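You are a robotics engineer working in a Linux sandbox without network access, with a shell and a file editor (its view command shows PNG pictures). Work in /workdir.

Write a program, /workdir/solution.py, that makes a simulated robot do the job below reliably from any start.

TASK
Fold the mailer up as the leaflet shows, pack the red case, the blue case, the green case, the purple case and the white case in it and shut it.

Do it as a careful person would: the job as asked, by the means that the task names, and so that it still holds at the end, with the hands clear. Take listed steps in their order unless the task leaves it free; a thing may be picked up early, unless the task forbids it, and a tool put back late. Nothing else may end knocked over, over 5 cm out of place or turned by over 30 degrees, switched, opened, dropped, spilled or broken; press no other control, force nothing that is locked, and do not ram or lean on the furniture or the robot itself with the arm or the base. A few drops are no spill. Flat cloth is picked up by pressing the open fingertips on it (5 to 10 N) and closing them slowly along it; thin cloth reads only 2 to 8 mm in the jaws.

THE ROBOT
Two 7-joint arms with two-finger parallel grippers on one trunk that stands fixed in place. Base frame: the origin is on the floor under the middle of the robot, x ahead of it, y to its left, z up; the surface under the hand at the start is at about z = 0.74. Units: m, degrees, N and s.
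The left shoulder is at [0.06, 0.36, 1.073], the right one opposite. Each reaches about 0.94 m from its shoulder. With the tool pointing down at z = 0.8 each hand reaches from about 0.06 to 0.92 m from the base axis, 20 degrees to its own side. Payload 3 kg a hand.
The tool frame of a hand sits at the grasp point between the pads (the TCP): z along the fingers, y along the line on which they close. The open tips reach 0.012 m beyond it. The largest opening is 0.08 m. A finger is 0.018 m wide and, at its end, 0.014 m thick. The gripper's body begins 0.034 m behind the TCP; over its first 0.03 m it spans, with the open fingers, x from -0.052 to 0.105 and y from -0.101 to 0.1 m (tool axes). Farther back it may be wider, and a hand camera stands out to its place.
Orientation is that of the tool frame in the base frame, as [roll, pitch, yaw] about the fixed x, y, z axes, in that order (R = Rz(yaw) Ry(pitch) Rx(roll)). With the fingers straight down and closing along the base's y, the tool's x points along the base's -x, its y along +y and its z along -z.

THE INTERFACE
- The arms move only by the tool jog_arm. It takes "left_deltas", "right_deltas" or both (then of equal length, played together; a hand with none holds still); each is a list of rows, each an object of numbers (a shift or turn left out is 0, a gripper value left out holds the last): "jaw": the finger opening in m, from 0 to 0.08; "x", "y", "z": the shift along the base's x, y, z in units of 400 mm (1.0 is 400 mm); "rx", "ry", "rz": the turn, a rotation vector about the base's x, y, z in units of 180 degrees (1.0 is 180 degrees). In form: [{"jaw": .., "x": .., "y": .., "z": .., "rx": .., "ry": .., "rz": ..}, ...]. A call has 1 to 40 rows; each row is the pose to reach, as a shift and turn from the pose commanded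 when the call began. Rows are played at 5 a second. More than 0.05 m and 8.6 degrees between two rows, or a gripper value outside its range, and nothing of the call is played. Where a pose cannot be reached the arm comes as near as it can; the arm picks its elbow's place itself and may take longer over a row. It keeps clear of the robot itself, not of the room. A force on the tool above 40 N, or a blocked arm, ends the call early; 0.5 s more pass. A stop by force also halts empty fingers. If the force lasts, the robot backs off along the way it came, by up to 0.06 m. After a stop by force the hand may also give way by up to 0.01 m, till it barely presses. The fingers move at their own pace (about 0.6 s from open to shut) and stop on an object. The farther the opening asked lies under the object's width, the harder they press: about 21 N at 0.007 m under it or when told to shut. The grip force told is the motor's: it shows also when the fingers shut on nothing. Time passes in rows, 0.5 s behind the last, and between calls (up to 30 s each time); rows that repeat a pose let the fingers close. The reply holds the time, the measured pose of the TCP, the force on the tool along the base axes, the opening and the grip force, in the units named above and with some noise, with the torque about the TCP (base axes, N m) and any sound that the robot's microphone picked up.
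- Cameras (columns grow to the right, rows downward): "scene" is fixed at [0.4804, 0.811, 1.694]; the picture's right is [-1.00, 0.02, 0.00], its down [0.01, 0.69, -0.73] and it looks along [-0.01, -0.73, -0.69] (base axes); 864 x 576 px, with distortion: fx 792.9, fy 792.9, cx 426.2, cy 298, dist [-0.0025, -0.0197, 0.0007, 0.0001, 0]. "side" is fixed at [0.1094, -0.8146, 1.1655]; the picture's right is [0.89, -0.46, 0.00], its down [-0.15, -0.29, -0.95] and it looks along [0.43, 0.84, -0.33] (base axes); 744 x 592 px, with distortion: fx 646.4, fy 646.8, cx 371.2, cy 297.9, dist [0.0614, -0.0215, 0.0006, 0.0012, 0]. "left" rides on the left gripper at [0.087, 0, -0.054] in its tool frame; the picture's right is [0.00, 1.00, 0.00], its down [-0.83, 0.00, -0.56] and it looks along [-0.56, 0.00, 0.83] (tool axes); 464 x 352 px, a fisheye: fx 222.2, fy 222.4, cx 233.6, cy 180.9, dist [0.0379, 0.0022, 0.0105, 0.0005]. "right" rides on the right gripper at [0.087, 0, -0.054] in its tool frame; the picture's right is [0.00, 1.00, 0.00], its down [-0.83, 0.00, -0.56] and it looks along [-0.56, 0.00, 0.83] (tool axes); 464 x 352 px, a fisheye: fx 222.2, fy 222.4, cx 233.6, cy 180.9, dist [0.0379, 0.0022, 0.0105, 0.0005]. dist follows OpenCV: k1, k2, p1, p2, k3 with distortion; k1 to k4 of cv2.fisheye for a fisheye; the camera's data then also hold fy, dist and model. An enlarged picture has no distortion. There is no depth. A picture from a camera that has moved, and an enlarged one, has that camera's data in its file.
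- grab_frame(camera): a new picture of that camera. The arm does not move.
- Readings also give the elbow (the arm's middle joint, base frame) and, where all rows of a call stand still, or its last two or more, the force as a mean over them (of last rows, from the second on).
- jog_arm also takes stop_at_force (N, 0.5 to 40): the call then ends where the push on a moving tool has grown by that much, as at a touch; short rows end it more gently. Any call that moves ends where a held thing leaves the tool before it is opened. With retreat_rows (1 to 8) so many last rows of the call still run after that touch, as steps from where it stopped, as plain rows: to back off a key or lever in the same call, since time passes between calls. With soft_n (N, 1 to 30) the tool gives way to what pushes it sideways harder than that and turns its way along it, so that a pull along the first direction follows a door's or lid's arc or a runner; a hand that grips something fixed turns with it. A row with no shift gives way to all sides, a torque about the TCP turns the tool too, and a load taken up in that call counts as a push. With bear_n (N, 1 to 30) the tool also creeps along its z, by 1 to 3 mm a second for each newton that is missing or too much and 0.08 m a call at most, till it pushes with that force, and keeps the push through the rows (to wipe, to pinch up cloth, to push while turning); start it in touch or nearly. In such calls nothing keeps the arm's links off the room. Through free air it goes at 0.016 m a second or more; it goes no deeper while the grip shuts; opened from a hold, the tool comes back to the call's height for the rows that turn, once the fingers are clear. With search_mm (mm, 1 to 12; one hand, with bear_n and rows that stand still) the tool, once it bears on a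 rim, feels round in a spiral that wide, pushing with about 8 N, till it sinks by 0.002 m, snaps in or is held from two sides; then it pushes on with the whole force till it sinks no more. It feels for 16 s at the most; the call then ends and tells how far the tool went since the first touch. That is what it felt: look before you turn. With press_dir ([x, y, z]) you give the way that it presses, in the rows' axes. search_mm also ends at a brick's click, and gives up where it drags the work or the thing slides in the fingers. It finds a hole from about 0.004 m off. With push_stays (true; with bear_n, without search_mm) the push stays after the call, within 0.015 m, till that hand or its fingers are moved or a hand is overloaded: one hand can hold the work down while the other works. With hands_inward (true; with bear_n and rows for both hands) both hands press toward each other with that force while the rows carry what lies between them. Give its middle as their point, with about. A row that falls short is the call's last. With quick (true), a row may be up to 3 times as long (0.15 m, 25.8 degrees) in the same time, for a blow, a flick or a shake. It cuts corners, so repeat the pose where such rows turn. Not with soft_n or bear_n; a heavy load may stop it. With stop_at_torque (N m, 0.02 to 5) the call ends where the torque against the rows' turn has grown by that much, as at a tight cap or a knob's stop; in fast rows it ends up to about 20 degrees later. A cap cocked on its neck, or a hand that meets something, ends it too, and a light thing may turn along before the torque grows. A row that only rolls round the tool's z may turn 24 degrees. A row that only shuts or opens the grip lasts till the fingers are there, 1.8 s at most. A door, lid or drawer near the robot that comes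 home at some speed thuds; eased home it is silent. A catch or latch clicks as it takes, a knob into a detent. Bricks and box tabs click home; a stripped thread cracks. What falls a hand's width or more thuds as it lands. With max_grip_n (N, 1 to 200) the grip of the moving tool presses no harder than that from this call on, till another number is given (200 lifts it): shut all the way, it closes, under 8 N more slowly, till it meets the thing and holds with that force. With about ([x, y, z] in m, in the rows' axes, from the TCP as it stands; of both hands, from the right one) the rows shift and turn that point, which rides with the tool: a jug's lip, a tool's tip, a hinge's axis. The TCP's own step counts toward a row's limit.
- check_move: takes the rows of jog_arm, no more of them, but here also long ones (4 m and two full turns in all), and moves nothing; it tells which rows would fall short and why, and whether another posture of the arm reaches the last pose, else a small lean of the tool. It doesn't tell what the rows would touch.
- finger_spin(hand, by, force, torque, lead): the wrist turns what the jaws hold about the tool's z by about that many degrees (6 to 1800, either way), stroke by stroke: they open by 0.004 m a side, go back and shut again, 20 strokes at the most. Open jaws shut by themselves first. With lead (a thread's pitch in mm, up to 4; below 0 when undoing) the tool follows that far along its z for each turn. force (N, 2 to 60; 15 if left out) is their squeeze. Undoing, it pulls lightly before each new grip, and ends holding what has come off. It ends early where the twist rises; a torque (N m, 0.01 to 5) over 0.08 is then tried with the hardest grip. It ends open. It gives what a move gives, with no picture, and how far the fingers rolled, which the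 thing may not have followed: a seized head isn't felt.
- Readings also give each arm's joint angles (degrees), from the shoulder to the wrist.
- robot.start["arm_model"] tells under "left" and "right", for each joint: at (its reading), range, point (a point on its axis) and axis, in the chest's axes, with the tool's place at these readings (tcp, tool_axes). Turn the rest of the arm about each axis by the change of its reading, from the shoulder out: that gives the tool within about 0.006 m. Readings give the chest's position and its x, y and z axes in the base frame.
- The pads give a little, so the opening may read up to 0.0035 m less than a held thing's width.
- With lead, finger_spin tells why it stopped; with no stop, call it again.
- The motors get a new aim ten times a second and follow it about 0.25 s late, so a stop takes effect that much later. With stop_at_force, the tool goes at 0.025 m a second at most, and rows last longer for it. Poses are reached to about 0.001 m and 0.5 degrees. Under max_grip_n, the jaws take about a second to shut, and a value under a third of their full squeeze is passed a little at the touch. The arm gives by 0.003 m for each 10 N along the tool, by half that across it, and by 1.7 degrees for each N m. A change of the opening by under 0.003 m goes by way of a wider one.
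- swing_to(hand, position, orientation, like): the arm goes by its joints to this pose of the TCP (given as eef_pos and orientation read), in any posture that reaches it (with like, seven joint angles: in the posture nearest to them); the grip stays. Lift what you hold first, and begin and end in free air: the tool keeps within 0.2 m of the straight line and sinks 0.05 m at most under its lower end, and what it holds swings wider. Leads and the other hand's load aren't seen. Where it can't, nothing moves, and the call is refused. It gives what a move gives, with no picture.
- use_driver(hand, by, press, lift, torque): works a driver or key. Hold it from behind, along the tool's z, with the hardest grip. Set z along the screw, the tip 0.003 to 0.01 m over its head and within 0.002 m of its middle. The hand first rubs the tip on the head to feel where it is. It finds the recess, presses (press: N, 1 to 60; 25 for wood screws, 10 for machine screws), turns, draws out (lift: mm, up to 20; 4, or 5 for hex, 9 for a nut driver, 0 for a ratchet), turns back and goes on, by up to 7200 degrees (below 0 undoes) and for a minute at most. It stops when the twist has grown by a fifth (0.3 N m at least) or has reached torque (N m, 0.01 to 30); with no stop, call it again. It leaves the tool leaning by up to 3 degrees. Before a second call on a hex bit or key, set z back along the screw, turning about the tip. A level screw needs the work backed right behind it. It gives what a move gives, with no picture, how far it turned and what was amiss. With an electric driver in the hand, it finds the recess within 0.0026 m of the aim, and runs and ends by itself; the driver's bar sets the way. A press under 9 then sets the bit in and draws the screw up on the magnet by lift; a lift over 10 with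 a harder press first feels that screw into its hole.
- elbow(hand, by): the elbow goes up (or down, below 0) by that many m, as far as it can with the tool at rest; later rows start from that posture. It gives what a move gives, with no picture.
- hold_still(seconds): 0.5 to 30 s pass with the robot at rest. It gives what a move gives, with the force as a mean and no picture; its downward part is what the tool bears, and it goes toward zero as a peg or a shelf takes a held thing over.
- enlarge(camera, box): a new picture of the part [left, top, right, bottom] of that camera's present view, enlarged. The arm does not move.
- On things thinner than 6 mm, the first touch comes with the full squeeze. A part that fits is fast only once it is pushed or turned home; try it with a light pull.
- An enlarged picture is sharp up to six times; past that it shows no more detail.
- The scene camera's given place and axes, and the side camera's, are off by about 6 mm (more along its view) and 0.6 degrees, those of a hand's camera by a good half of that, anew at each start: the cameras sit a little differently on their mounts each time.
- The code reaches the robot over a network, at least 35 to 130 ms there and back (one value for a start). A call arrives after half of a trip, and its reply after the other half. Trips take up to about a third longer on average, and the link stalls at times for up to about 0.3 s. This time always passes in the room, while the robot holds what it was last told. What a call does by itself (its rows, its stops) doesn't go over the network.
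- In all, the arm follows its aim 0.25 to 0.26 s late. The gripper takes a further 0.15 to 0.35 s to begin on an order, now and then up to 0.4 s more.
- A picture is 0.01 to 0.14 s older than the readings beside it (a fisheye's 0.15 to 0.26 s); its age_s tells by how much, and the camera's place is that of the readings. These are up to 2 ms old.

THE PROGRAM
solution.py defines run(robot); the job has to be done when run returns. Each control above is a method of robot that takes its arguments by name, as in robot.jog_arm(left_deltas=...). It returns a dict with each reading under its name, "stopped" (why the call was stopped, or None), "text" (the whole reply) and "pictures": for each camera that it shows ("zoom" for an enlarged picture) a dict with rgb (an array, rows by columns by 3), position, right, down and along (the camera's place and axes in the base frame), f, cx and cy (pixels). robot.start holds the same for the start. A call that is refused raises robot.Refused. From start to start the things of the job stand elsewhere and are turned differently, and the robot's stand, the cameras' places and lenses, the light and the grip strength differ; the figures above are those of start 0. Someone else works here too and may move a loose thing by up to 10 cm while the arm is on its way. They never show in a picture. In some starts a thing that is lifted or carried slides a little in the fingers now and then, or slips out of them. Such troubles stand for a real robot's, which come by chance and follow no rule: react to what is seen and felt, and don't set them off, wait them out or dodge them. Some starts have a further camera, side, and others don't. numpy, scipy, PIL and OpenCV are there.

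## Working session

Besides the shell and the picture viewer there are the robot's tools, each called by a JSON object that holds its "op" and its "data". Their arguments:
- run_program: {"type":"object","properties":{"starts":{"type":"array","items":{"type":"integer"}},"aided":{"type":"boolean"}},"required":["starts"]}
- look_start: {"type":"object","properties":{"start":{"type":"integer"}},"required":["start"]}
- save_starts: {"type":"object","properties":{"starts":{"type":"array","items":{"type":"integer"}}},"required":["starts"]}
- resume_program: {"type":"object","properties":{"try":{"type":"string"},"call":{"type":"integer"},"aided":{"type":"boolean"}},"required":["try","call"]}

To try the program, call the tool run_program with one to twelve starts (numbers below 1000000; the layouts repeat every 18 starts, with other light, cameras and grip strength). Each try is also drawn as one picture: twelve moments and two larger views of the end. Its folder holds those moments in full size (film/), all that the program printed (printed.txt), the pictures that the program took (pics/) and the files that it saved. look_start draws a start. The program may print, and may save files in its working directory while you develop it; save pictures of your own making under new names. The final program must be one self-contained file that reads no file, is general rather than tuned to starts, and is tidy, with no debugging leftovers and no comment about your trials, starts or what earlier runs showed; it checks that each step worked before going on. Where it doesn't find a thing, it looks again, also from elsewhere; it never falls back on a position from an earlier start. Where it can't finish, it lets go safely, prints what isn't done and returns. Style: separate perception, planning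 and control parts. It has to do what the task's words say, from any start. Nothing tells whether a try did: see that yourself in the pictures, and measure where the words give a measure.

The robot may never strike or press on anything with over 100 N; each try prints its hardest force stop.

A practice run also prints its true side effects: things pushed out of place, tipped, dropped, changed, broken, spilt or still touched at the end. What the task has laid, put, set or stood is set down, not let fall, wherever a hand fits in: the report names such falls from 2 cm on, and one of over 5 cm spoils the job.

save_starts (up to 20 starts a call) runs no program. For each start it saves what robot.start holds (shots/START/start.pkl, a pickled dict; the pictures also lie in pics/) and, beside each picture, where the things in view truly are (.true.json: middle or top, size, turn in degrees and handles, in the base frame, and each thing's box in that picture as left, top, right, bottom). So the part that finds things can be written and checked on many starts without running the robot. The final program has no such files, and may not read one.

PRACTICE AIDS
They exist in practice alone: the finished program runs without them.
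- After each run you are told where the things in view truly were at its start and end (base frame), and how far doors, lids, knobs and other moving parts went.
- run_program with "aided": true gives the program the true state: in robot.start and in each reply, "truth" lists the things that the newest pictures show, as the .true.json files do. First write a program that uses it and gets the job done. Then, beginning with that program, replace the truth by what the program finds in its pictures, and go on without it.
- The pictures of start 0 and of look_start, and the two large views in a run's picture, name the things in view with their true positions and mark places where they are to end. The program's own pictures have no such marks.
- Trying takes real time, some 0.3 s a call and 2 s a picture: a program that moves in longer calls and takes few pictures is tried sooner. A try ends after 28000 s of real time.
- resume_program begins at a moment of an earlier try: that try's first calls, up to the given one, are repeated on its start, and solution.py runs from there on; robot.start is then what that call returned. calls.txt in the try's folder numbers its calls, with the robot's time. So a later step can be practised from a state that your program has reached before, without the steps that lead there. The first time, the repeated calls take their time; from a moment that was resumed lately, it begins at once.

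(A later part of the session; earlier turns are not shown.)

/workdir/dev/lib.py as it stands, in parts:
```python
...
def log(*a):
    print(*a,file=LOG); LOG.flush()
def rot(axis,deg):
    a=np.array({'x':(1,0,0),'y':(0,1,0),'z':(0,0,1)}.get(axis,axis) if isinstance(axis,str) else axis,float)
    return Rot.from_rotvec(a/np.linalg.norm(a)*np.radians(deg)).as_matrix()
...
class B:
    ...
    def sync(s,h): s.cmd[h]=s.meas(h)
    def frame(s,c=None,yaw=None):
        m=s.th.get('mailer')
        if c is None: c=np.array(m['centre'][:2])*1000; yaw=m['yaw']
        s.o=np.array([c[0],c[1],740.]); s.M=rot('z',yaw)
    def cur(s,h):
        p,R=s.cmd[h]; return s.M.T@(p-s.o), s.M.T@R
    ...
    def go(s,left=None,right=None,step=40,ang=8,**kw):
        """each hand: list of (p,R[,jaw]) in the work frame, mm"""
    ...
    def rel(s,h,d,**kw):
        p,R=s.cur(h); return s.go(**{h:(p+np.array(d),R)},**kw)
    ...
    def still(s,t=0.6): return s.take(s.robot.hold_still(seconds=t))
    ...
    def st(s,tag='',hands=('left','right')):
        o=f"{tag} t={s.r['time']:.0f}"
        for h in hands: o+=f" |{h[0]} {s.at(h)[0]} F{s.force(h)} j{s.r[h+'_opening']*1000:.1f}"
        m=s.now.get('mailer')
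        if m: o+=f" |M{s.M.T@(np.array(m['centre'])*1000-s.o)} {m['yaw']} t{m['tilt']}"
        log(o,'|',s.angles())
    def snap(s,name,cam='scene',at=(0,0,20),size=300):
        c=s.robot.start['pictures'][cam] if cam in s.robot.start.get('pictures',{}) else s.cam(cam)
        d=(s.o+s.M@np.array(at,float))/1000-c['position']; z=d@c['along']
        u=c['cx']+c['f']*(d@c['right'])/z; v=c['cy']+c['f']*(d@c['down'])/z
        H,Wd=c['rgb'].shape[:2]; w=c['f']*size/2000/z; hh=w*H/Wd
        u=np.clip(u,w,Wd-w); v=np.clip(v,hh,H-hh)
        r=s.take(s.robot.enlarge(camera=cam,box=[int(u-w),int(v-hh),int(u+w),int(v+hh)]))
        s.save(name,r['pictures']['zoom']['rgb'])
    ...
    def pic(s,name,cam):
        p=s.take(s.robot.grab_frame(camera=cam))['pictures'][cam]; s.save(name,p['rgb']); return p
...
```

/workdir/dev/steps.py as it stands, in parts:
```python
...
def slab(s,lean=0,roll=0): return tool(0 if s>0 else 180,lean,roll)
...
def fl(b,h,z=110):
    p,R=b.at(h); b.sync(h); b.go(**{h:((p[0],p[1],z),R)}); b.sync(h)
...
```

View /workdir/v/m.png

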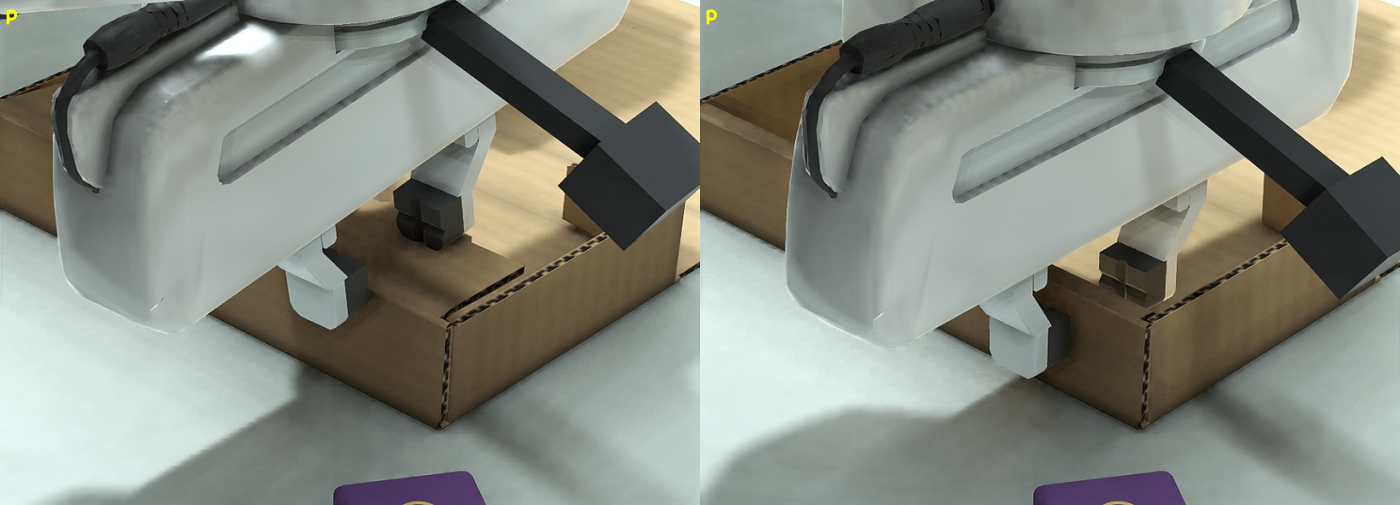

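```bash
cd /workdir && cat > dev/e18.py <<'E'
def run(robot):
    b=B(robot); b.frame(); b.st('start'); x=62
    fl(b,'left'); b.go(left=((-120,40,130),slab(-1)))
    p,R=b.cur('right')
    for j in (24,16,0):
        b.go(right=[(p,R,j)]*5); b.st('j%d'%j,['right']); log(b.r['right_grasp_force'])
    b.snap('p','side',(50,-50,30),200)
    b.rel('right',(0,0,-4),step=1); b.st('pressed',['right'])
    b.go(right=[(None,None,25)]*3); b.st('open',['right'])
    fl(b,'right'); b.still(2); b.st('free'); b.snap('p','side',(0,0,30),300); b.pic('r','right'); b.pic('l','left')
E
./mk dev/steps.py dev/e18.py
```

```text
(no output)
```

{"op": "resume_program", "data": {"try": "027_start4", "call": 107, "aided": true}}

```text
start 4: the program ran to its end; ended at 268 s after 14 calls; force stops 1, the hardest at 41 N; side effects: none; picture: runs/028_start4/film.png
truly, at the start (base frame, m): mailer middle [0.547, 0.011, 0.741], turned -76.0 degrees; red case middle [0.559, 0.287, 0.753], turned -109.0 degrees; mailer inside top [0.549, 0.012, 0.743], turned -76.0 degrees; blue case middle [0.748, 0.236, 0.753], turned 63.0 degrees; green case middle [0.633, 0.238, 0.753], turned -141.0 degrees; purple case middle [0.435, -0.18, 0.753], turned -25.0 degrees; white case middle [0.752, -0.123, 0.753], turned 8.0 degrees; mailer right back ear middle [0.647, -0.083, 0.741], turned to 0.0 degrees (shut 90.0, open 0.0); mailer right side middle [0.575, -0.101, 0.741], turned to 0.0 degrees (shut 90.0, open 0.0); mailer right lid wing middle [0.716, -0.056, 0.741], turned to 0.0 degrees (shut 90.0, open 0.0); wooden cloth tray middle [0.564, -0.32, 0.76], turned -90.0 degrees; mailer right front ear middle [0.501, -0.118, 0.741], turned to 0.0 degrees (shut 90.0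, open 0.0); mailer back wall middle [0.621, 0.029, 0.741], turned to -0.0 degrees (shut 90.0, open 0.0); mailer lid middle [0.689, 0.045, 0.741], turned to -0.0 degrees (shut 90.0, open 0.0); casting flask middle [0.734, 0.48, 0.816], turned 90.0 degrees; mailer lid flap middle [0.752, 0.061, 0.741], turned to 0.0 degrees (shut 90.0, open 0.0)
truly, at the end (base frame, m): mailer middle [0.581, 0.015, 0.741], turned -74.0 degrees; red case middle [0.559, 0.287, 0.753], turned -109.0 degrees; mailer inside top [0.582, 0.015, 0.743], turned -74.0 degrees; blue case middle [0.748, 0.236, 0.753], turned 63.0 degrees; green case middle [0.633, 0.238, 0.753], turned -141.0 degrees; purple case middle [0.481, -0.154, 0.753], turned -21.0 degrees; white case middle [0.752, -0.123, 0.753], turned 8.0 degrees; mailer inner wall middle [0.52, -0.003, 0.789], turned to 28.7 degrees (shut 90.0, open 0.0); mailer right front ear middle [0.549, -0.074, 0.763], turned to 85.5 degrees (shut 90.0, open 0.0); mailer wall top middle [0.506, -0.007, 0.774], turned to 57.2 degrees (shut 90.0, open 0.0); mailer front wall middle [0.515, -0.004, 0.756], turned to 52.8 degrees (shut 90.0, open 0.0); mailer right side middle [0.608, -0.081, 0.76], turned to 81.1 degrees (shut 90.0, open 0.0); mailer left side middle [0.553, 0.111, 0.76], turned to 80.0 degrees (shut 90.0, open 0.0); mailer left back ear middle [0.61, 0.105, 0.763], turned to 89.1 degrees (shut 90.0, open 0.0); mailer left front ear middle [0.507, 0.074, 0.764], turned to 88.2 degrees (shut 90.0, open 0.0); mailer right back ear middle [0.655, -0.046, 0.763], turned to 85.5 degrees (shut 90.0, open 0.0)
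truly, parts that move: mailer right back ear turns from 90 (shut) to 0 (open) degrees: 0 at the start, 0 to 85.7 on the way, 85.5 at the end; mailer right side turns from 90 (shut) to 0 (open) degrees: 0 at the start, 0 to 90.6 on the way, 81.1 at the end; mailer right lid wing turns from 90 (shut) to 0 (open) degrees: 0 at the start, 0 to 0 on the way, 0 at the end; mailer right front ear turns from 90 (shut) to 0 (open) degrees: 0 at the start, 0 to 125.7 on the way, 85.5 at the end; mailer back wall turns from 90 (shut) to 0 (open) degrees: -0 at the start, -0 to 0.2 on the way, 0.1 at the end; mailer lid turns from 90 (shut) to 0 (open) degrees: -0 at the start, -0.2 to -0 on the way, -0 at the end; mailer lid flap turns from 90 (shut) to 0 (open) degrees: 0 at the start, 0 to 0 on the way, 0 at the end; mailer left back ear turns from 90 (shut) to 0 (open) degrees: 89.2 at the start, 89.1 to 89.2 on the way, 89.1 at the end
```

```bash
cd /workdir && ./show; tail -1 runs/028*/calls.txt
```

```text
/workdir/runs/028_start4
start t=252 |l [-50.3  84.   15.2] F[-2.2  0.8  2.4] j79.8 |r [ 62.1 -41.6  44.5] F[ 0.6 -5.9 12.8] j32.0 |M[0. 0. 1.] -76.0 t0 | fw=91 iw=21 lbe=89 rfe=99 rs=89 wt=85
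j24 t=256 |r [ 61.5 -41.   43.3] F[ 0.  -2.1  9.8] j27.3 |M[-0.5  2.2  1. ] -76.0 t0 | fw=91 iw=29 lbe=89 lfe=105 ls=92 rbe=86 rfe=99 rs=89 wt=84
13.1
j16 t=258 |r [ 61.6 -41.   42.4] F[-0.  -1.7  8.6] j18.7 |M[-0.5  6.3  1. ] -76.0 t0 | fw=91 iw=32 lbe=89 lfe=94 ls=90 rbe=86 rfe=93 rs=90 wt=96
10.9
j0 t=260 |r [ 61.7 -41.5  42.2] F[ 0.1 -2.8  8.3] j12.4 |M[-0.7  9.5  1. ] -76.0 t0 | fw=91 iw=55 lbe=89 lfe=93 ls=90 rbe=86 rfe=92 rs=90 wt=98
35.8
pressed t=262 |r [ 61.5 -40.6  42.2] F[ 2.1 -6.  18.4] j12.4 |M[-0.5 10.4  1. ] -76.0 t0 | fw=91 iw=54 lbe=89 lfe=92 ls=90 rbe=86 rfe=92 rs=90 wt=98
open t=264 |r [ 61.1 -40.   43.3] F[-0.8 -0.3  3.7] j25.2 |M[-0.5 10.4  1. ] -76.0 t0 | fw=86 iw=38 lbe=89 lfe=89 ls=88 rbe=86 rfe=89 rs=88 wt=88
free t=268 |l [-118.4   39.6  133.1] F[-0.4 -0.   0.3] j79.8 |r [ 62.5 -43.8 101.7] F[-0.3  0.4 -0.1] j25.2 |M[-1.  20.9  1. ] -74.0 t0 | fw=53 iw=29 lbe=89 lfe=88 ls=80 rbe=86 rfe=86 rs=81 wt=57

121 268.0 s grab_frame
```

View /workdir/v/m.png

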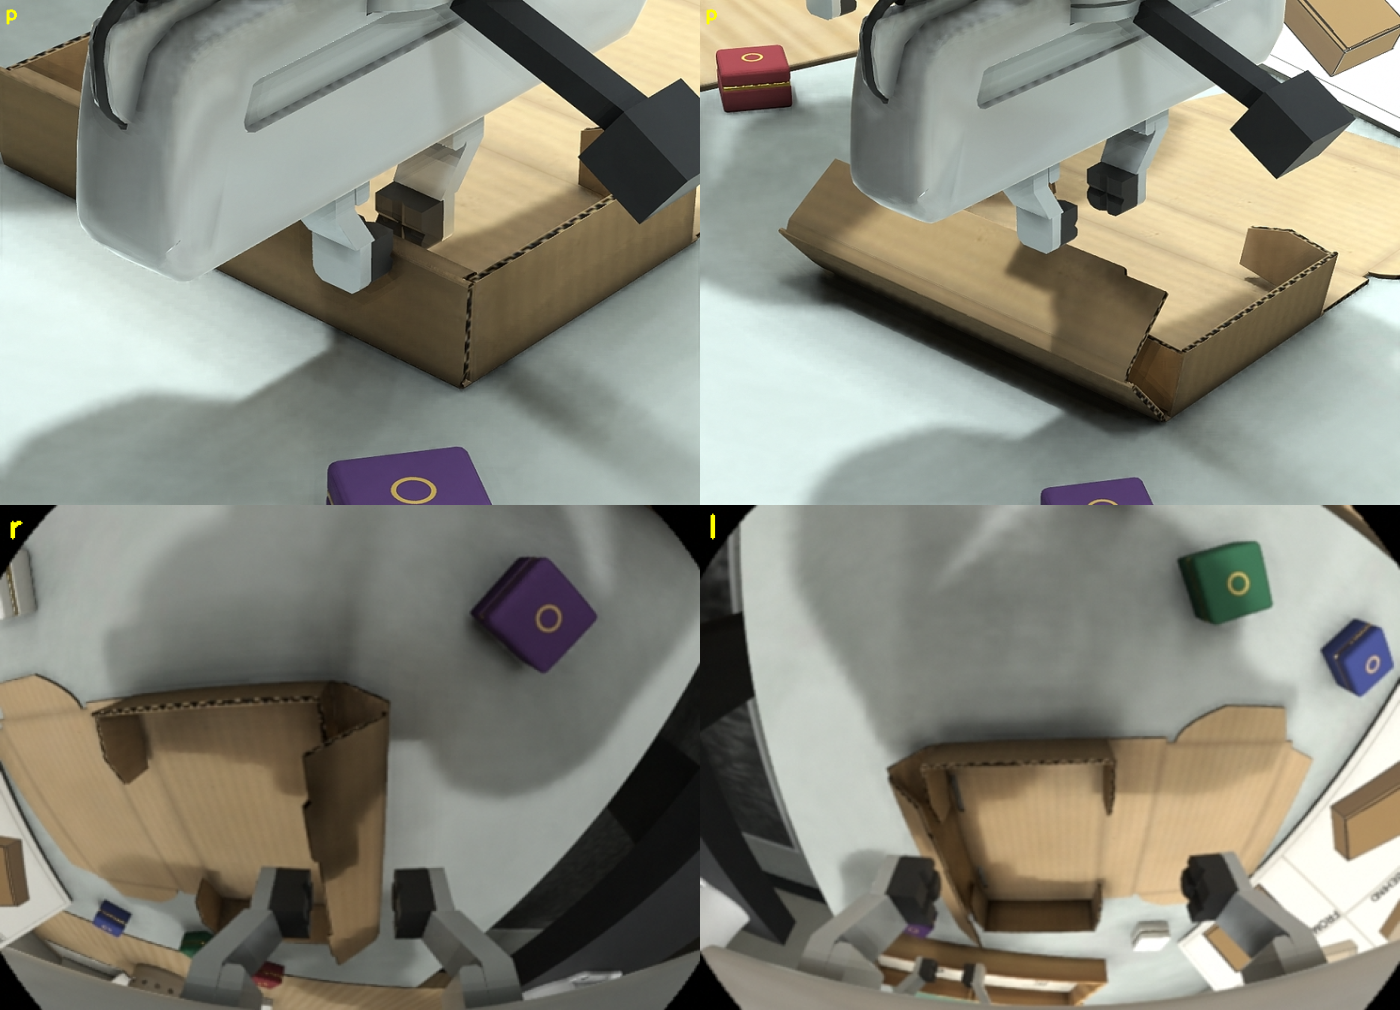

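```bash
cd /workdir && cat > dev/e18.py <<'E'
def run(robot):
    b=B(robot); b.frame(); b.st('start'); x=62
    def O(y,z,J=28,rho=10):
        Q=rot('x',rho); return (np.array([x,y,z])+Q@np.array([0,J/2,12.2]),Q@slab(1),J)
    fl(b,'left'); b.go(left=((-120,40,130),slab(-1)))
    b.go(right=[O(-57.5,34,32,15)]*3,step=3); b.st('lift',['right'])
    for z,J in ((28,32),(24,32),(20,28),(16,28),(14,24),(12,20),(10,16),(10,12),(10,0)):
        if b.go(right=[O(-57.5+(32-J)/2*0,z,J,0)]*4,step=2): break
        b.st('down z%d J%d'%(z,J),['right']); log(b.r['right_grasp_force'])
    b.snap('p','side',(50,-50,30),200)
    b.go(right=[(None,None,20)]*3); b.st('open',['right'])
    fl(b,'right'); b.still(2); b.st('free'); b.snap('p','side',(0,0,30),300); b.pic('r','right'); b.pic('l','left')
E
./mk dev/steps.py dev/e18.py
```

```text
(no output)
```

{"op": "resume_program", "data": {"try": "027_start4", "call": 107, "aided": true}}

```text
start 4: the program ran to its end; ended at 279 s after 20 calls; force stops 0; side effects: parcel front is still touched; parcel inner is still touched; picture: runs/029_start4/film.png
truly, at the start (base frame, m): mailer middle [0.547, 0.011, 0.741], turned -76.0 degrees; red case middle [0.559, 0.287, 0.753], turned -109.0 degrees; mailer inside top [0.549, 0.012, 0.743], turned -76.0 degrees; blue case middle [0.748, 0.236, 0.753], turned 63.0 degrees; green case middle [0.633, 0.238, 0.753], turned -141.0 degrees; purple case middle [0.435, -0.18, 0.753], turned -25.0 degrees; white case middle [0.752, -0.123, 0.753], turned 8.0 degrees; mailer right back ear middle [0.647, -0.083, 0.741], turned to 0.0 degrees (shut 90.0, open 0.0); mailer right side middle [0.575, -0.101, 0.741], turned to 0.0 degrees (shut 90.0, open 0.0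); mailer right lid wing middle [0.716, -0.056, 0.741], turned to 0.0 degrees (shut 90.0, open 0.0); wooden cloth tray middle [0.564, -0.32, 0.76], turned -90.0 degrees; mailer right front ear middle [0.501, -0.118, 0.741], turned to 0.0 degrees (shut 90.0, open 0.0); mailer back wall middle [0.621, 0.029, 0.741], turned to -0.0 degrees (shut 90.0, open 0.0); mailer lid middle [0.689, 0.045, 0.741], turned to -0.0 degrees (shut 90.0, open 0.0); casting flask middle [0.734, 0.48, 0.816], turned 90.0 degrees; mailer lid flap middle [0.752, 0.061, 0.741], turned to 0.0 degrees (shut 90.0, open 0.0)
truly, at the end (base frame, m): mailer middle [0.549, 0.007, 0.774], turned -76.0 degrees; red case middle [0.559, 0.287, 0.753], turned -109.0 degrees; mailer inside top [0.551, 0.007, 0.775], turned -76.0 degrees; blue case middle [0.748, 0.236, 0.753], turned 63.0 degrees; green case middle [0.633, 0.238, 0.753], turned -141.0 degrees; purple case middle [0.481, -0.154, 0.753], turned -21.0 degrees; white case middle [0.752, -0.123, 0.753], turned 8.0 degrees; mailer right front ear middle [0.52, -0.077, 0.806], turned to 87.8 degrees (shut 90.0, open 0.0); mailer wall top middle [0.499, -0.005, 0.825], turned to 67.5 degrees (shut 90.0, open 0.0); mailer inner wall middle [0.518, -0.001, 0.818], turned to 51.2 degrees (shut 90.0, open 0.0); mailer front wall middle [0.496, -0.006, 0.806], turned to 77.2 degrees (shut 90.0, open 0.0); mailer right side middle [0.577, -0.087, 0.792], turned to 86.5 degrees (shut 90.0, open 0.0); mailer left side middle [0.53, 0.103, 0.792], turned to 86.4 degrees (shut 90.0, open 0.0); mailer left back ear middle [0.586, 0.095, 0.781], turned to 89.0 degrees (shut 90.0, open 0.0); mailer right back ear middle [0.624, -0.054, 0.781], turned to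 85.5 degrees (shut 90.0, open 0.0); mailer left front ear middle [0.485, 0.068, 0.806], turned to 87.8 degrees (shut 90.0, open 0.0)
truly, parts that move: mailer right back ear turns from 90 (shut) to 0 (open) degrees: 0 at the start, 0 to 85.7 on the way, 85.5 at the end; mailer right side turns from 90 (shut) to 0 (open) degrees: 0 at the start, 0 to 90.2 on the way, 86.5 at the end; mailer right lid wing turns from 90 (shut) to 0 (open) degrees: 0 at the start, 0 to 0 on the way, 0 at the end; mailer right front ear turns from 90 (shut) to 0 (open) degrees: 0 at the start, 0 to 99.3 on the way, 87.8 at the end; mailer back wall turns from 90 (shut) to 0 (open) degrees: -0 at the start, -0 to 0.1 on the way, 0.1 at the end; mailer lid turns from 90 (shut) to 0 (open) degrees: -0 at the start, -0 to -0 on the way, -0 at the end; mailer lid flap turns from 90 (shut) to 0 (open) degrees: 0 at the start, 0 to 0 on the way, 0 at the end; mailer left back ear turns from 90 (shut) to 0 (open) degrees: 89.2 at the start, 89 to 89.2 on the way, 89 at the end
```

```bash
cd /workdir && ./show; tail -1 runs/029*/calls.txt
```

```text
/workdir/runs/029_start4
start t=252 |l [-50.3  84.   15.2] F[-2.2  0.8  2.4] j79.8 |r [ 62.1 -41.6  44.5] F[ 0.6 -5.9 12.8] j32.0 |M[0. 0. 1.] -76.0 t0 | fw=91 iw=21 lbe=89 ls=92 rfe=99 rs=89 wt=85
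lift t=256 |r [ 61.9 -45.6  45.3] F[ 1.  -1.1  1.2] j32.2 |M[-0.2  3.2  1. ] -76.0 t0 | fw=84 iw=16 lbe=89 lfe=97 ls=88 rbe=86 rfe=89 rs=88 wt=87
down z28 J32 t=258 |r [ 61.4 -41.2  38.4] F[-0.1 -0.5  8.6] j31.8 |M[-0.2  3.2  1. ] -76.0 t0 | fw=88 iw=26 lbe=89 lfe=95 ls=92 rbe=86 rfe=91 rs=90 wt=96
0.1
down z24 J32 t=260 |r [ 61.2 -41.4  34.2] F[0.1 0.9 6.7] j31.9 |M[-0.2  3.2  1. ] -76.0 t0 | fw=88 iw=30 lbe=89 lfe=93 ls=92 rbe=86 rfe=91 rs=90 wt=98
0.6
down z20 J28 t=261 |r [ 61.2 -41.8  32.8] F[ 1.6  1.  12.4] j29.4 |M[-0.5  2.2  1. ] -76.0 t0 | fw=89 iw=34 lbe=89 lfe=92 ls=92 rbe=86 rfe=90 rs=90 wt=98
6.1
down z16 J28 t=263 |r [ 61.1 -41.6  32.8] F[ 3.1 -1.6 21.5] j29.4 |M[-0.5  2.2  1. ] -76.0 t0 | fw=89 iw=34 lbe=89 lfe=92 ls=92 rbe=86 rfe=89 rs=90 wt=98
6.0
down z14 J24 t=264 |r [ 60.9 -43.4  33. ] F[ 0.8 -0.7 25.3] j25.0 |M[-0.2  3.2  1. ] -76.0 t0 | fw=89 iw=40 lbe=89 lfe=92 ls=92 rbe=86 rfe=90 rs=90 wt=98
6.0
down z12 J20 t=266 |r [ 61.1 -44.8  32.7] F[ 1.8 -2.4 32.3] j21.7 |M[-0.2  3.2  2. ] -76.0 t0 | fw=90 iw=47 lbe=89 lfe=92 ls=92 rbe=86 rfe=90 rs=90 wt=98
9.2
down z10 J16 t=268 |r [ 60.9 -46.3  32.7] F[ 2.6 -1.7 34.5] j18.2 |M[-0.2  3.2  2. ] -76.0 t0 | fw=90 iw=55 lbe=89 lfe=92 ls=92 rbe=86 rfe=90 rs=90 wt=98
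10.2
down z10 J12 t=270 |r [ 60.9 -46.7  32.8] F[ 0.5 -0.4 34.7] j17.1 |M[-0.2  3.2  1. ] -76.0 t0 | fw=90 iw=57 lbe=89 lfe=91 ls=91 rbe=86 rfe=90 rs=90 wt=97
20.5
down z10 J0 t=271 |r [ 60.6 -49.1  33. ] F[ 1.8  9.6 31.5] j15.9 |M[-0.5  2.2  1. ] -76.0 t0 | fw=88 iw=66 lbe=89 lfe=89 ls=90 rbe=86 rfe=89 rs=90 wt=92
37.3
   ! ["right hand out of reach, approached as far as the arm can: row 1 (row 1: the arm can't take that pose from this posture; short by 0.0 m and 3.0 degrees)"]
open t=274 |r [ 60.  -49.1  35.5] F[-0.4 -0.9  3.6] j19.5 |M[-1.7  1.5  1. ] -76.0 t0 | fw=87 iw=70 lbe=89 lfe=89 ls=88 rbe=86 rfe=89 rs=88 wt=80
free t=278 |l [-118.5   39.7  133.1] F[ 0.4  0.1 -0.4] j79.8 |r [ 60.5 -58.3  91.9] F[ 0.7 -0.2 -0.2] j21.1 |M[ -1.  -12.1  34. ] -76.0 t13 | fw=77 iw=51 lbe=89 lfe=88 ls=86 rbe=86 rfe=88 rs=86 wt=68

127 278.7 s grab_frame
```

View /workdir/v/m.png

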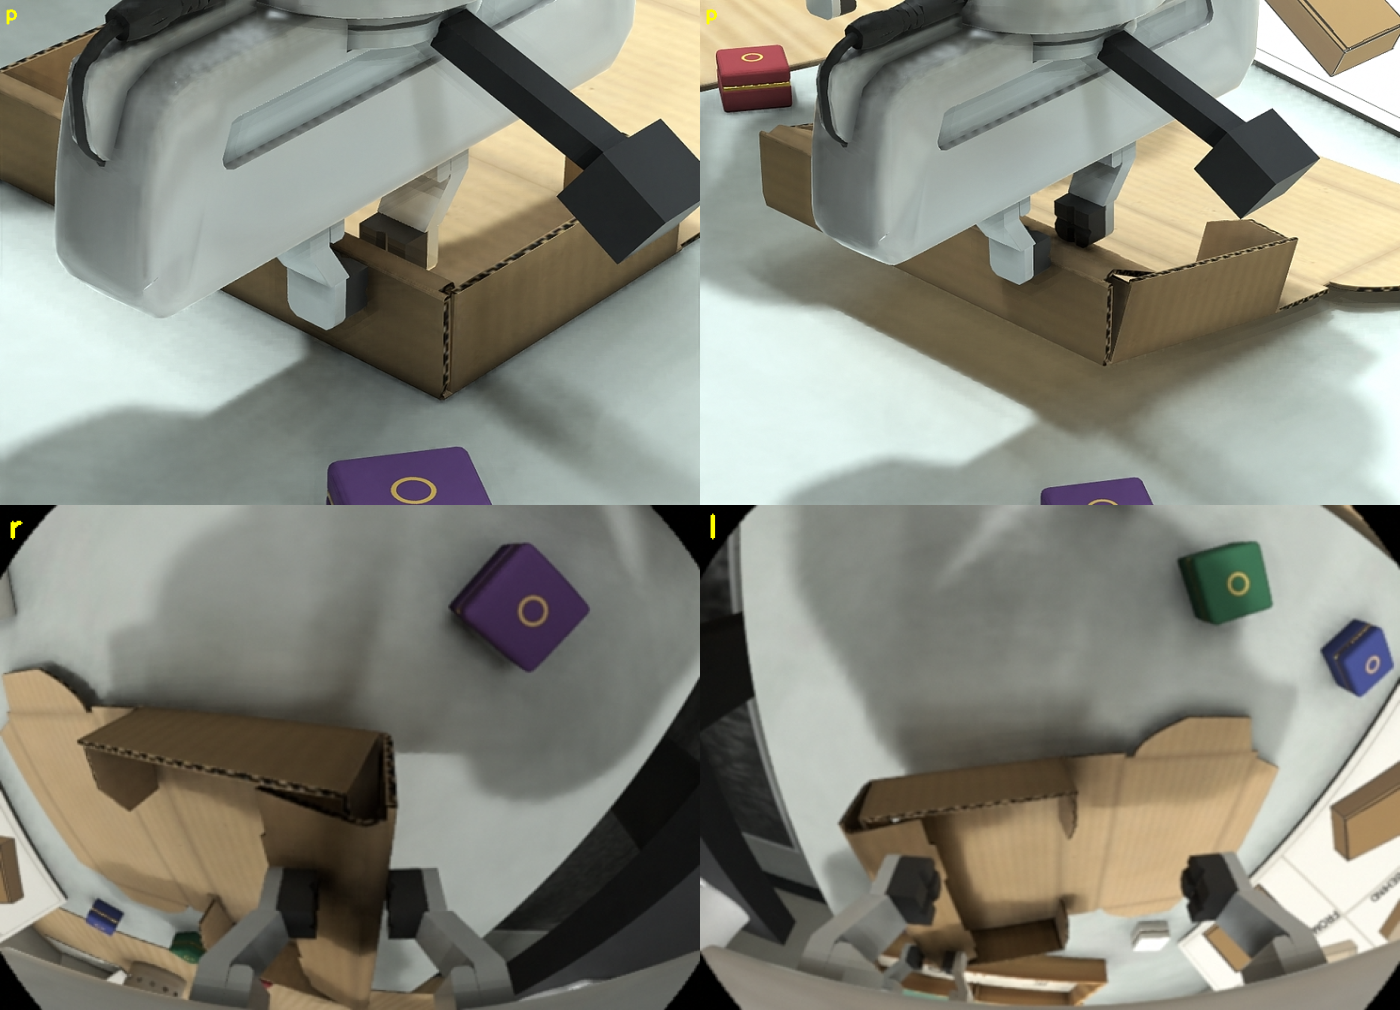

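```bash
cd /workdir && cat > dev/e18.py <<'E'
def run(robot):
    b=B(robot); b.frame(); b.st('start'); x=62
    def O(y,z,J=28,rho=10):
        Q=rot('x',rho); return (np.array([x,y,z])+Q@np.array([0,J/2,12.2]),Q@slab(1),J)
    fl(b,'left'); b.go(left=((-120,40,130),slab(-1)))
    b.go(right=[O(-57.5,38,32,15)]*3,step=3); b.st('lift',['right']); b.sync('right')
    for z,J,rho in ((28,32,0),(24,30,0),(21,26,0),(21,22,0),(21,18,0),(21,14,4),(21,0,8),(21,15,8),(21,0,8),(21,0,-5)):
        if b.go(right=[O(-56.5,z,J or 10,rho)[:2]+(J,)]*4,step=2): break
        b.st('down z%d J%d'%(z,J),['right']); log(b.r['right_grasp_force'])
    b.snap('p','side',(50,-50,30),200)
    b.go(right=[(None,None,20)]*3); b.st('open',['right'])
    b.snap('p','side',(0,0,30),300); b.pic('r','right'); b.pic('l','left')
E
./mk dev/steps.py dev/e18.py
```

```text
(no output)
```

{"op": "resume_program", "data": {"try": "027_start4", "call": 107, "aided": true}}

```text
start 4: the program ran to its end; ended at 277 s after 19 calls; force stops 0; side effects: parcel front is still touched; parcel inner is still touched; picture: runs/030_start4/film.png
truly, at the start (base frame, m): mailer middle [0.547, 0.011, 0.741], turned -76.0 degrees; red case middle [0.559, 0.287, 0.753], turned -109.0 degrees; mailer inside top [0.549, 0.012, 0.743], turned -76.0 degrees; blue case middle [0.748, 0.236, 0.753], turned 63.0 degrees; green case middle [0.633, 0.238, 0.753], turned -141.0 degrees; purple case middle [0.435, -0.18, 0.753], turned -25.0 degrees; white case middle [0.752, -0.123, 0.753], turned 8.0 degrees; mailer right back ear middle [0.647, -0.083, 0.741], turned to 0.0 degrees (shut 90.0, open 0.0); mailer right side middle [0.575, -0.101, 0.741], turned to 0.0 degrees (shut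 90.0, open 0.0); mailer right lid wing middle [0.716, -0.056, 0.741], turned to 0.0 degrees (shut 90.0, open 0.0); wooden cloth tray middle [0.564, -0.32, 0.76], turned -90.0 degrees; mailer right front ear middle [0.501, -0.118, 0.741], turned to 0.0 degrees (shut 90.0, open 0.0); mailer back wall middle [0.621, 0.029, 0.741], turned to -0.0 degrees (shut 90.0, open 0.0); mailer lid middle [0.689, 0.045, 0.741], turned to -0.0 degrees (shut 90.0, open 0.0); casting flask middle [0.734, 0.48, 0.816], turned 90.0 degrees; mailer lid flap middle [0.752, 0.061, 0.741], turned to 0.0 degrees (shut 90.0, open 0.0)
truly, at the end (base frame, m): mailer middle [0.561, 0.01, 0.741], turned -76.0 degrees; red case middle [0.559, 0.287, 0.753], turned -109.0 degrees; mailer inside top [0.562, 0.01, 0.743], turned -76.0 degrees; blue case middle [0.748, 0.236, 0.753], turned 63.0 degrees; green case middle [0.633, 0.238, 0.753], turned -141.0 degrees; purple case middle [0.481, -0.154, 0.753], turned -21.0 degrees; white case middle [0.752, -0.123, 0.753], turned 8.0 degrees; mailer right front ear middle [0.526, -0.076, 0.761], turned to 89.0 degrees (shut 90.0, open 0.0); mailer right side middle [0.584, -0.085, 0.76], turned to 86.4 degrees (shut 90.0, open 0.0); mailer wall top middle [0.507, -0.004, 0.78], turned to 71.0 degrees (shut 90.0, open 0.0); mailer inner wall middle [0.521, 0.0, 0.767], turned to 72.8 degrees (shut 90.0, open 0.0); mailer front wall middle [0.504, -0.004, 0.76], turned to 86.4 degrees (shut 90.0, open 0.0); mailer right back ear middle [0.632, -0.051, 0.761], turned to 85.3 degrees (shut 90.0, open 0.0); mailer left back ear middle [0.594, 0.097, 0.761], turned to 88.9 degrees (shut 90.0, open 0.0); mailer left side middle [0.537, 0.105, 0.76],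 turned to 86.4 degrees (shut 90.0, open 0.0); mailer left front ear middle [0.491, 0.07, 0.761], turned to 89.0 degrees (shut 90.0, open 0.0)
truly, parts that move: mailer right back ear turns from 90 (shut) to 0 (open) degrees: 0 at the start, 0 to 85.7 on the way, 85.3 at the end; mailer right side turns from 90 (shut) to 0 (open) degrees: 0 at the start, 0 to 90.1 on the way, 86.4 at the end; mailer right lid wing turns from 90 (shut) to 0 (open) degrees: 0 at the start, 0 to 0 on the way, 0 at the end; mailer right front ear turns from 90 (shut) to 0 (open) degrees: 0 at the start, 0 to 99.3 on the way, 89 at the end; mailer back wall turns from 90 (shut) to 0 (open) degrees: -0 at the start, -0.1 to 0.7 on the way, 0 at the end; mailer lid turns from 90 (shut) to 0 (open) degrees: -0 at the start, -0 to -0 on the way, -0 at the end; mailer lid flap turns from 90 (shut) to 0 (open) degrees: 0 at the start, 0 to 0 on the way, 0 at the end; mailer left back ear turns from 90 (shut) to 0 (open) degrees: 89.2 at the start, 88.9 to 89.2 on the way, 88.9 at the end
```

```bash
cd /workdir && ./show; tail -1 runs/030*/calls.txt
```

```text
/workdir/runs/030_start4
start t=252 |l [-50.3  84.   15.2] F[-2.2  0.8  2.4] j79.8 |r [ 62.1 -41.6  44.5] F[ 0.6 -5.9 12.8] j32.0 |M[0. 0. 1.] -76.0 t0 | fw=91 iw=21 lbe=89 ls=92 rfe=99 rs=89 wt=85
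lift t=256 |r [ 61.6 -44.9  50.1] F[-0.2 -0.9  2.2] j31.9 |M[-0.5  6.3  1. ] -76.0 t0 | fw=80 iw=15 lbe=89 lfe=92 ls=85 rbe=86 rfe=88 rs=85 wt=82
down z28 J32 t=259 |r [ 62.4 -40.   42.3] F[1.9 0.7 8.4] j32.1 |M[0.5 6.1 1. ] -76.0 t0 | fw=85 iw=25 lbe=89 lfe=95 ls=92 rbe=86 rfe=89 rs=90 wt=93
0.8
down z24 J30 t=261 |r [ 62.  -40.8  39.3] F[1.8 2.5 8.7] j31.2 |M[-0.   4.1  1. ] -76.0 t0 | fw=86 iw=30 lbe=89 lfe=94 ls=92 rbe=86 rfe=89 rs=90 wt=93
5.0
down z21 J26 t=263 |r [ 61.9 -44.1  33.4] F[ 0.  -0.6  2.6] j27.3 |M[-0.5  2.2  1. ] -76.0 t0 | fw=88 iw=41 lbe=89 lfe=90 ls=90 rbe=86 rfe=90 rs=90 wt=96
4.6
down z21 J22 t=265 |r [ 62.  -45.5  33.3] F[-0.2  1.7  2.4] j22.5 |M[-0.5  2.2  1. ] -76.0 t0 | fw=88 iw=46 lbe=89 lfe=90 ls=90 rbe=86 rfe=89 rs=90 wt=98
3.8
down z21 J18 t=266 |r [ 63.1 -48.1  33.1] F[-0.2  1.6  4. ] j19.4 |M[0.2 1.  1. ] -76.0 t0 | fw=88 iw=52 lbe=89 lfe=90 ls=90 rbe=86 rfe=89 rs=90 wt=98
8.0
down z21 J14 t=268 |r [ 62.9 -51.5  33.4] F[ 1.  -1.7  5.6] j16.2 |M[-0.2 -1.   1. ] -76.0 t0 | fw=88 iw=59 lbe=89 lfe=89 ls=90 rbe=86 rfe=89 rs=90 wt=98
10.4
down z21 J0 t=269 |r [ 62.7 -53.2  33.7] F[-0.4  1.2  5.5] j15.1 |M[-0.2 -1.   3. ] -76.0 t1 | fw=88 iw=60 lbe=89 lfe=89 ls=90 rbe=86 rfe=89 rs=90 wt=97
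37.3
down z21 J15 t=271 |r [ 62.8 -51.2  32.7] F[-0.7 -0.   0.3] j17.1 |M[-1.   0.2  2. ] -76.0 t0 | fw=88 iw=66 lbe=89 lfe=89 ls=89 rbe=85 rfe=89 rs=89 wt=90
7.8
down z21 J0 t=272 |r [ 61.7 -53.9  32.5] F[-0.2  1.   2.3] j14.6 |M[-1.5 -1.7  1. ] -76.0 t0 | fw=88 iw=72 lbe=89 lfe=89 ls=89 rbe=85 rfe=89 rs=89 wt=89
33.9
down z21 J0 t=274 |r [ 62.4 -49.4  34.4] F[-0.8  0.5  9.3] j14.9 |M[-1.   0.2  2. ] -76.0 t0 | fw=91 iw=79 lbe=89 lfe=93 ls=88 rbe=85 rfe=93 rs=88 wt=82
36.3
   ! ["right hand out of reach, approached as far as the arm can: row 1 (row 1: the arm can't take that pose from this posture; short by 0.0 m and 3.0 degrees)"]
open t=277 |r [ 63.  -49.2  37.5] F[ 0.  -0.3  2.8] j19.2 |M[-0.7  1.2  1. ] -76.0 t0 | fw=87 iw=79 lbe=89 lfe=89 ls=86 rbe=85 rfe=89 rs=86 wt=72

126 277.3 s grab_frame
```

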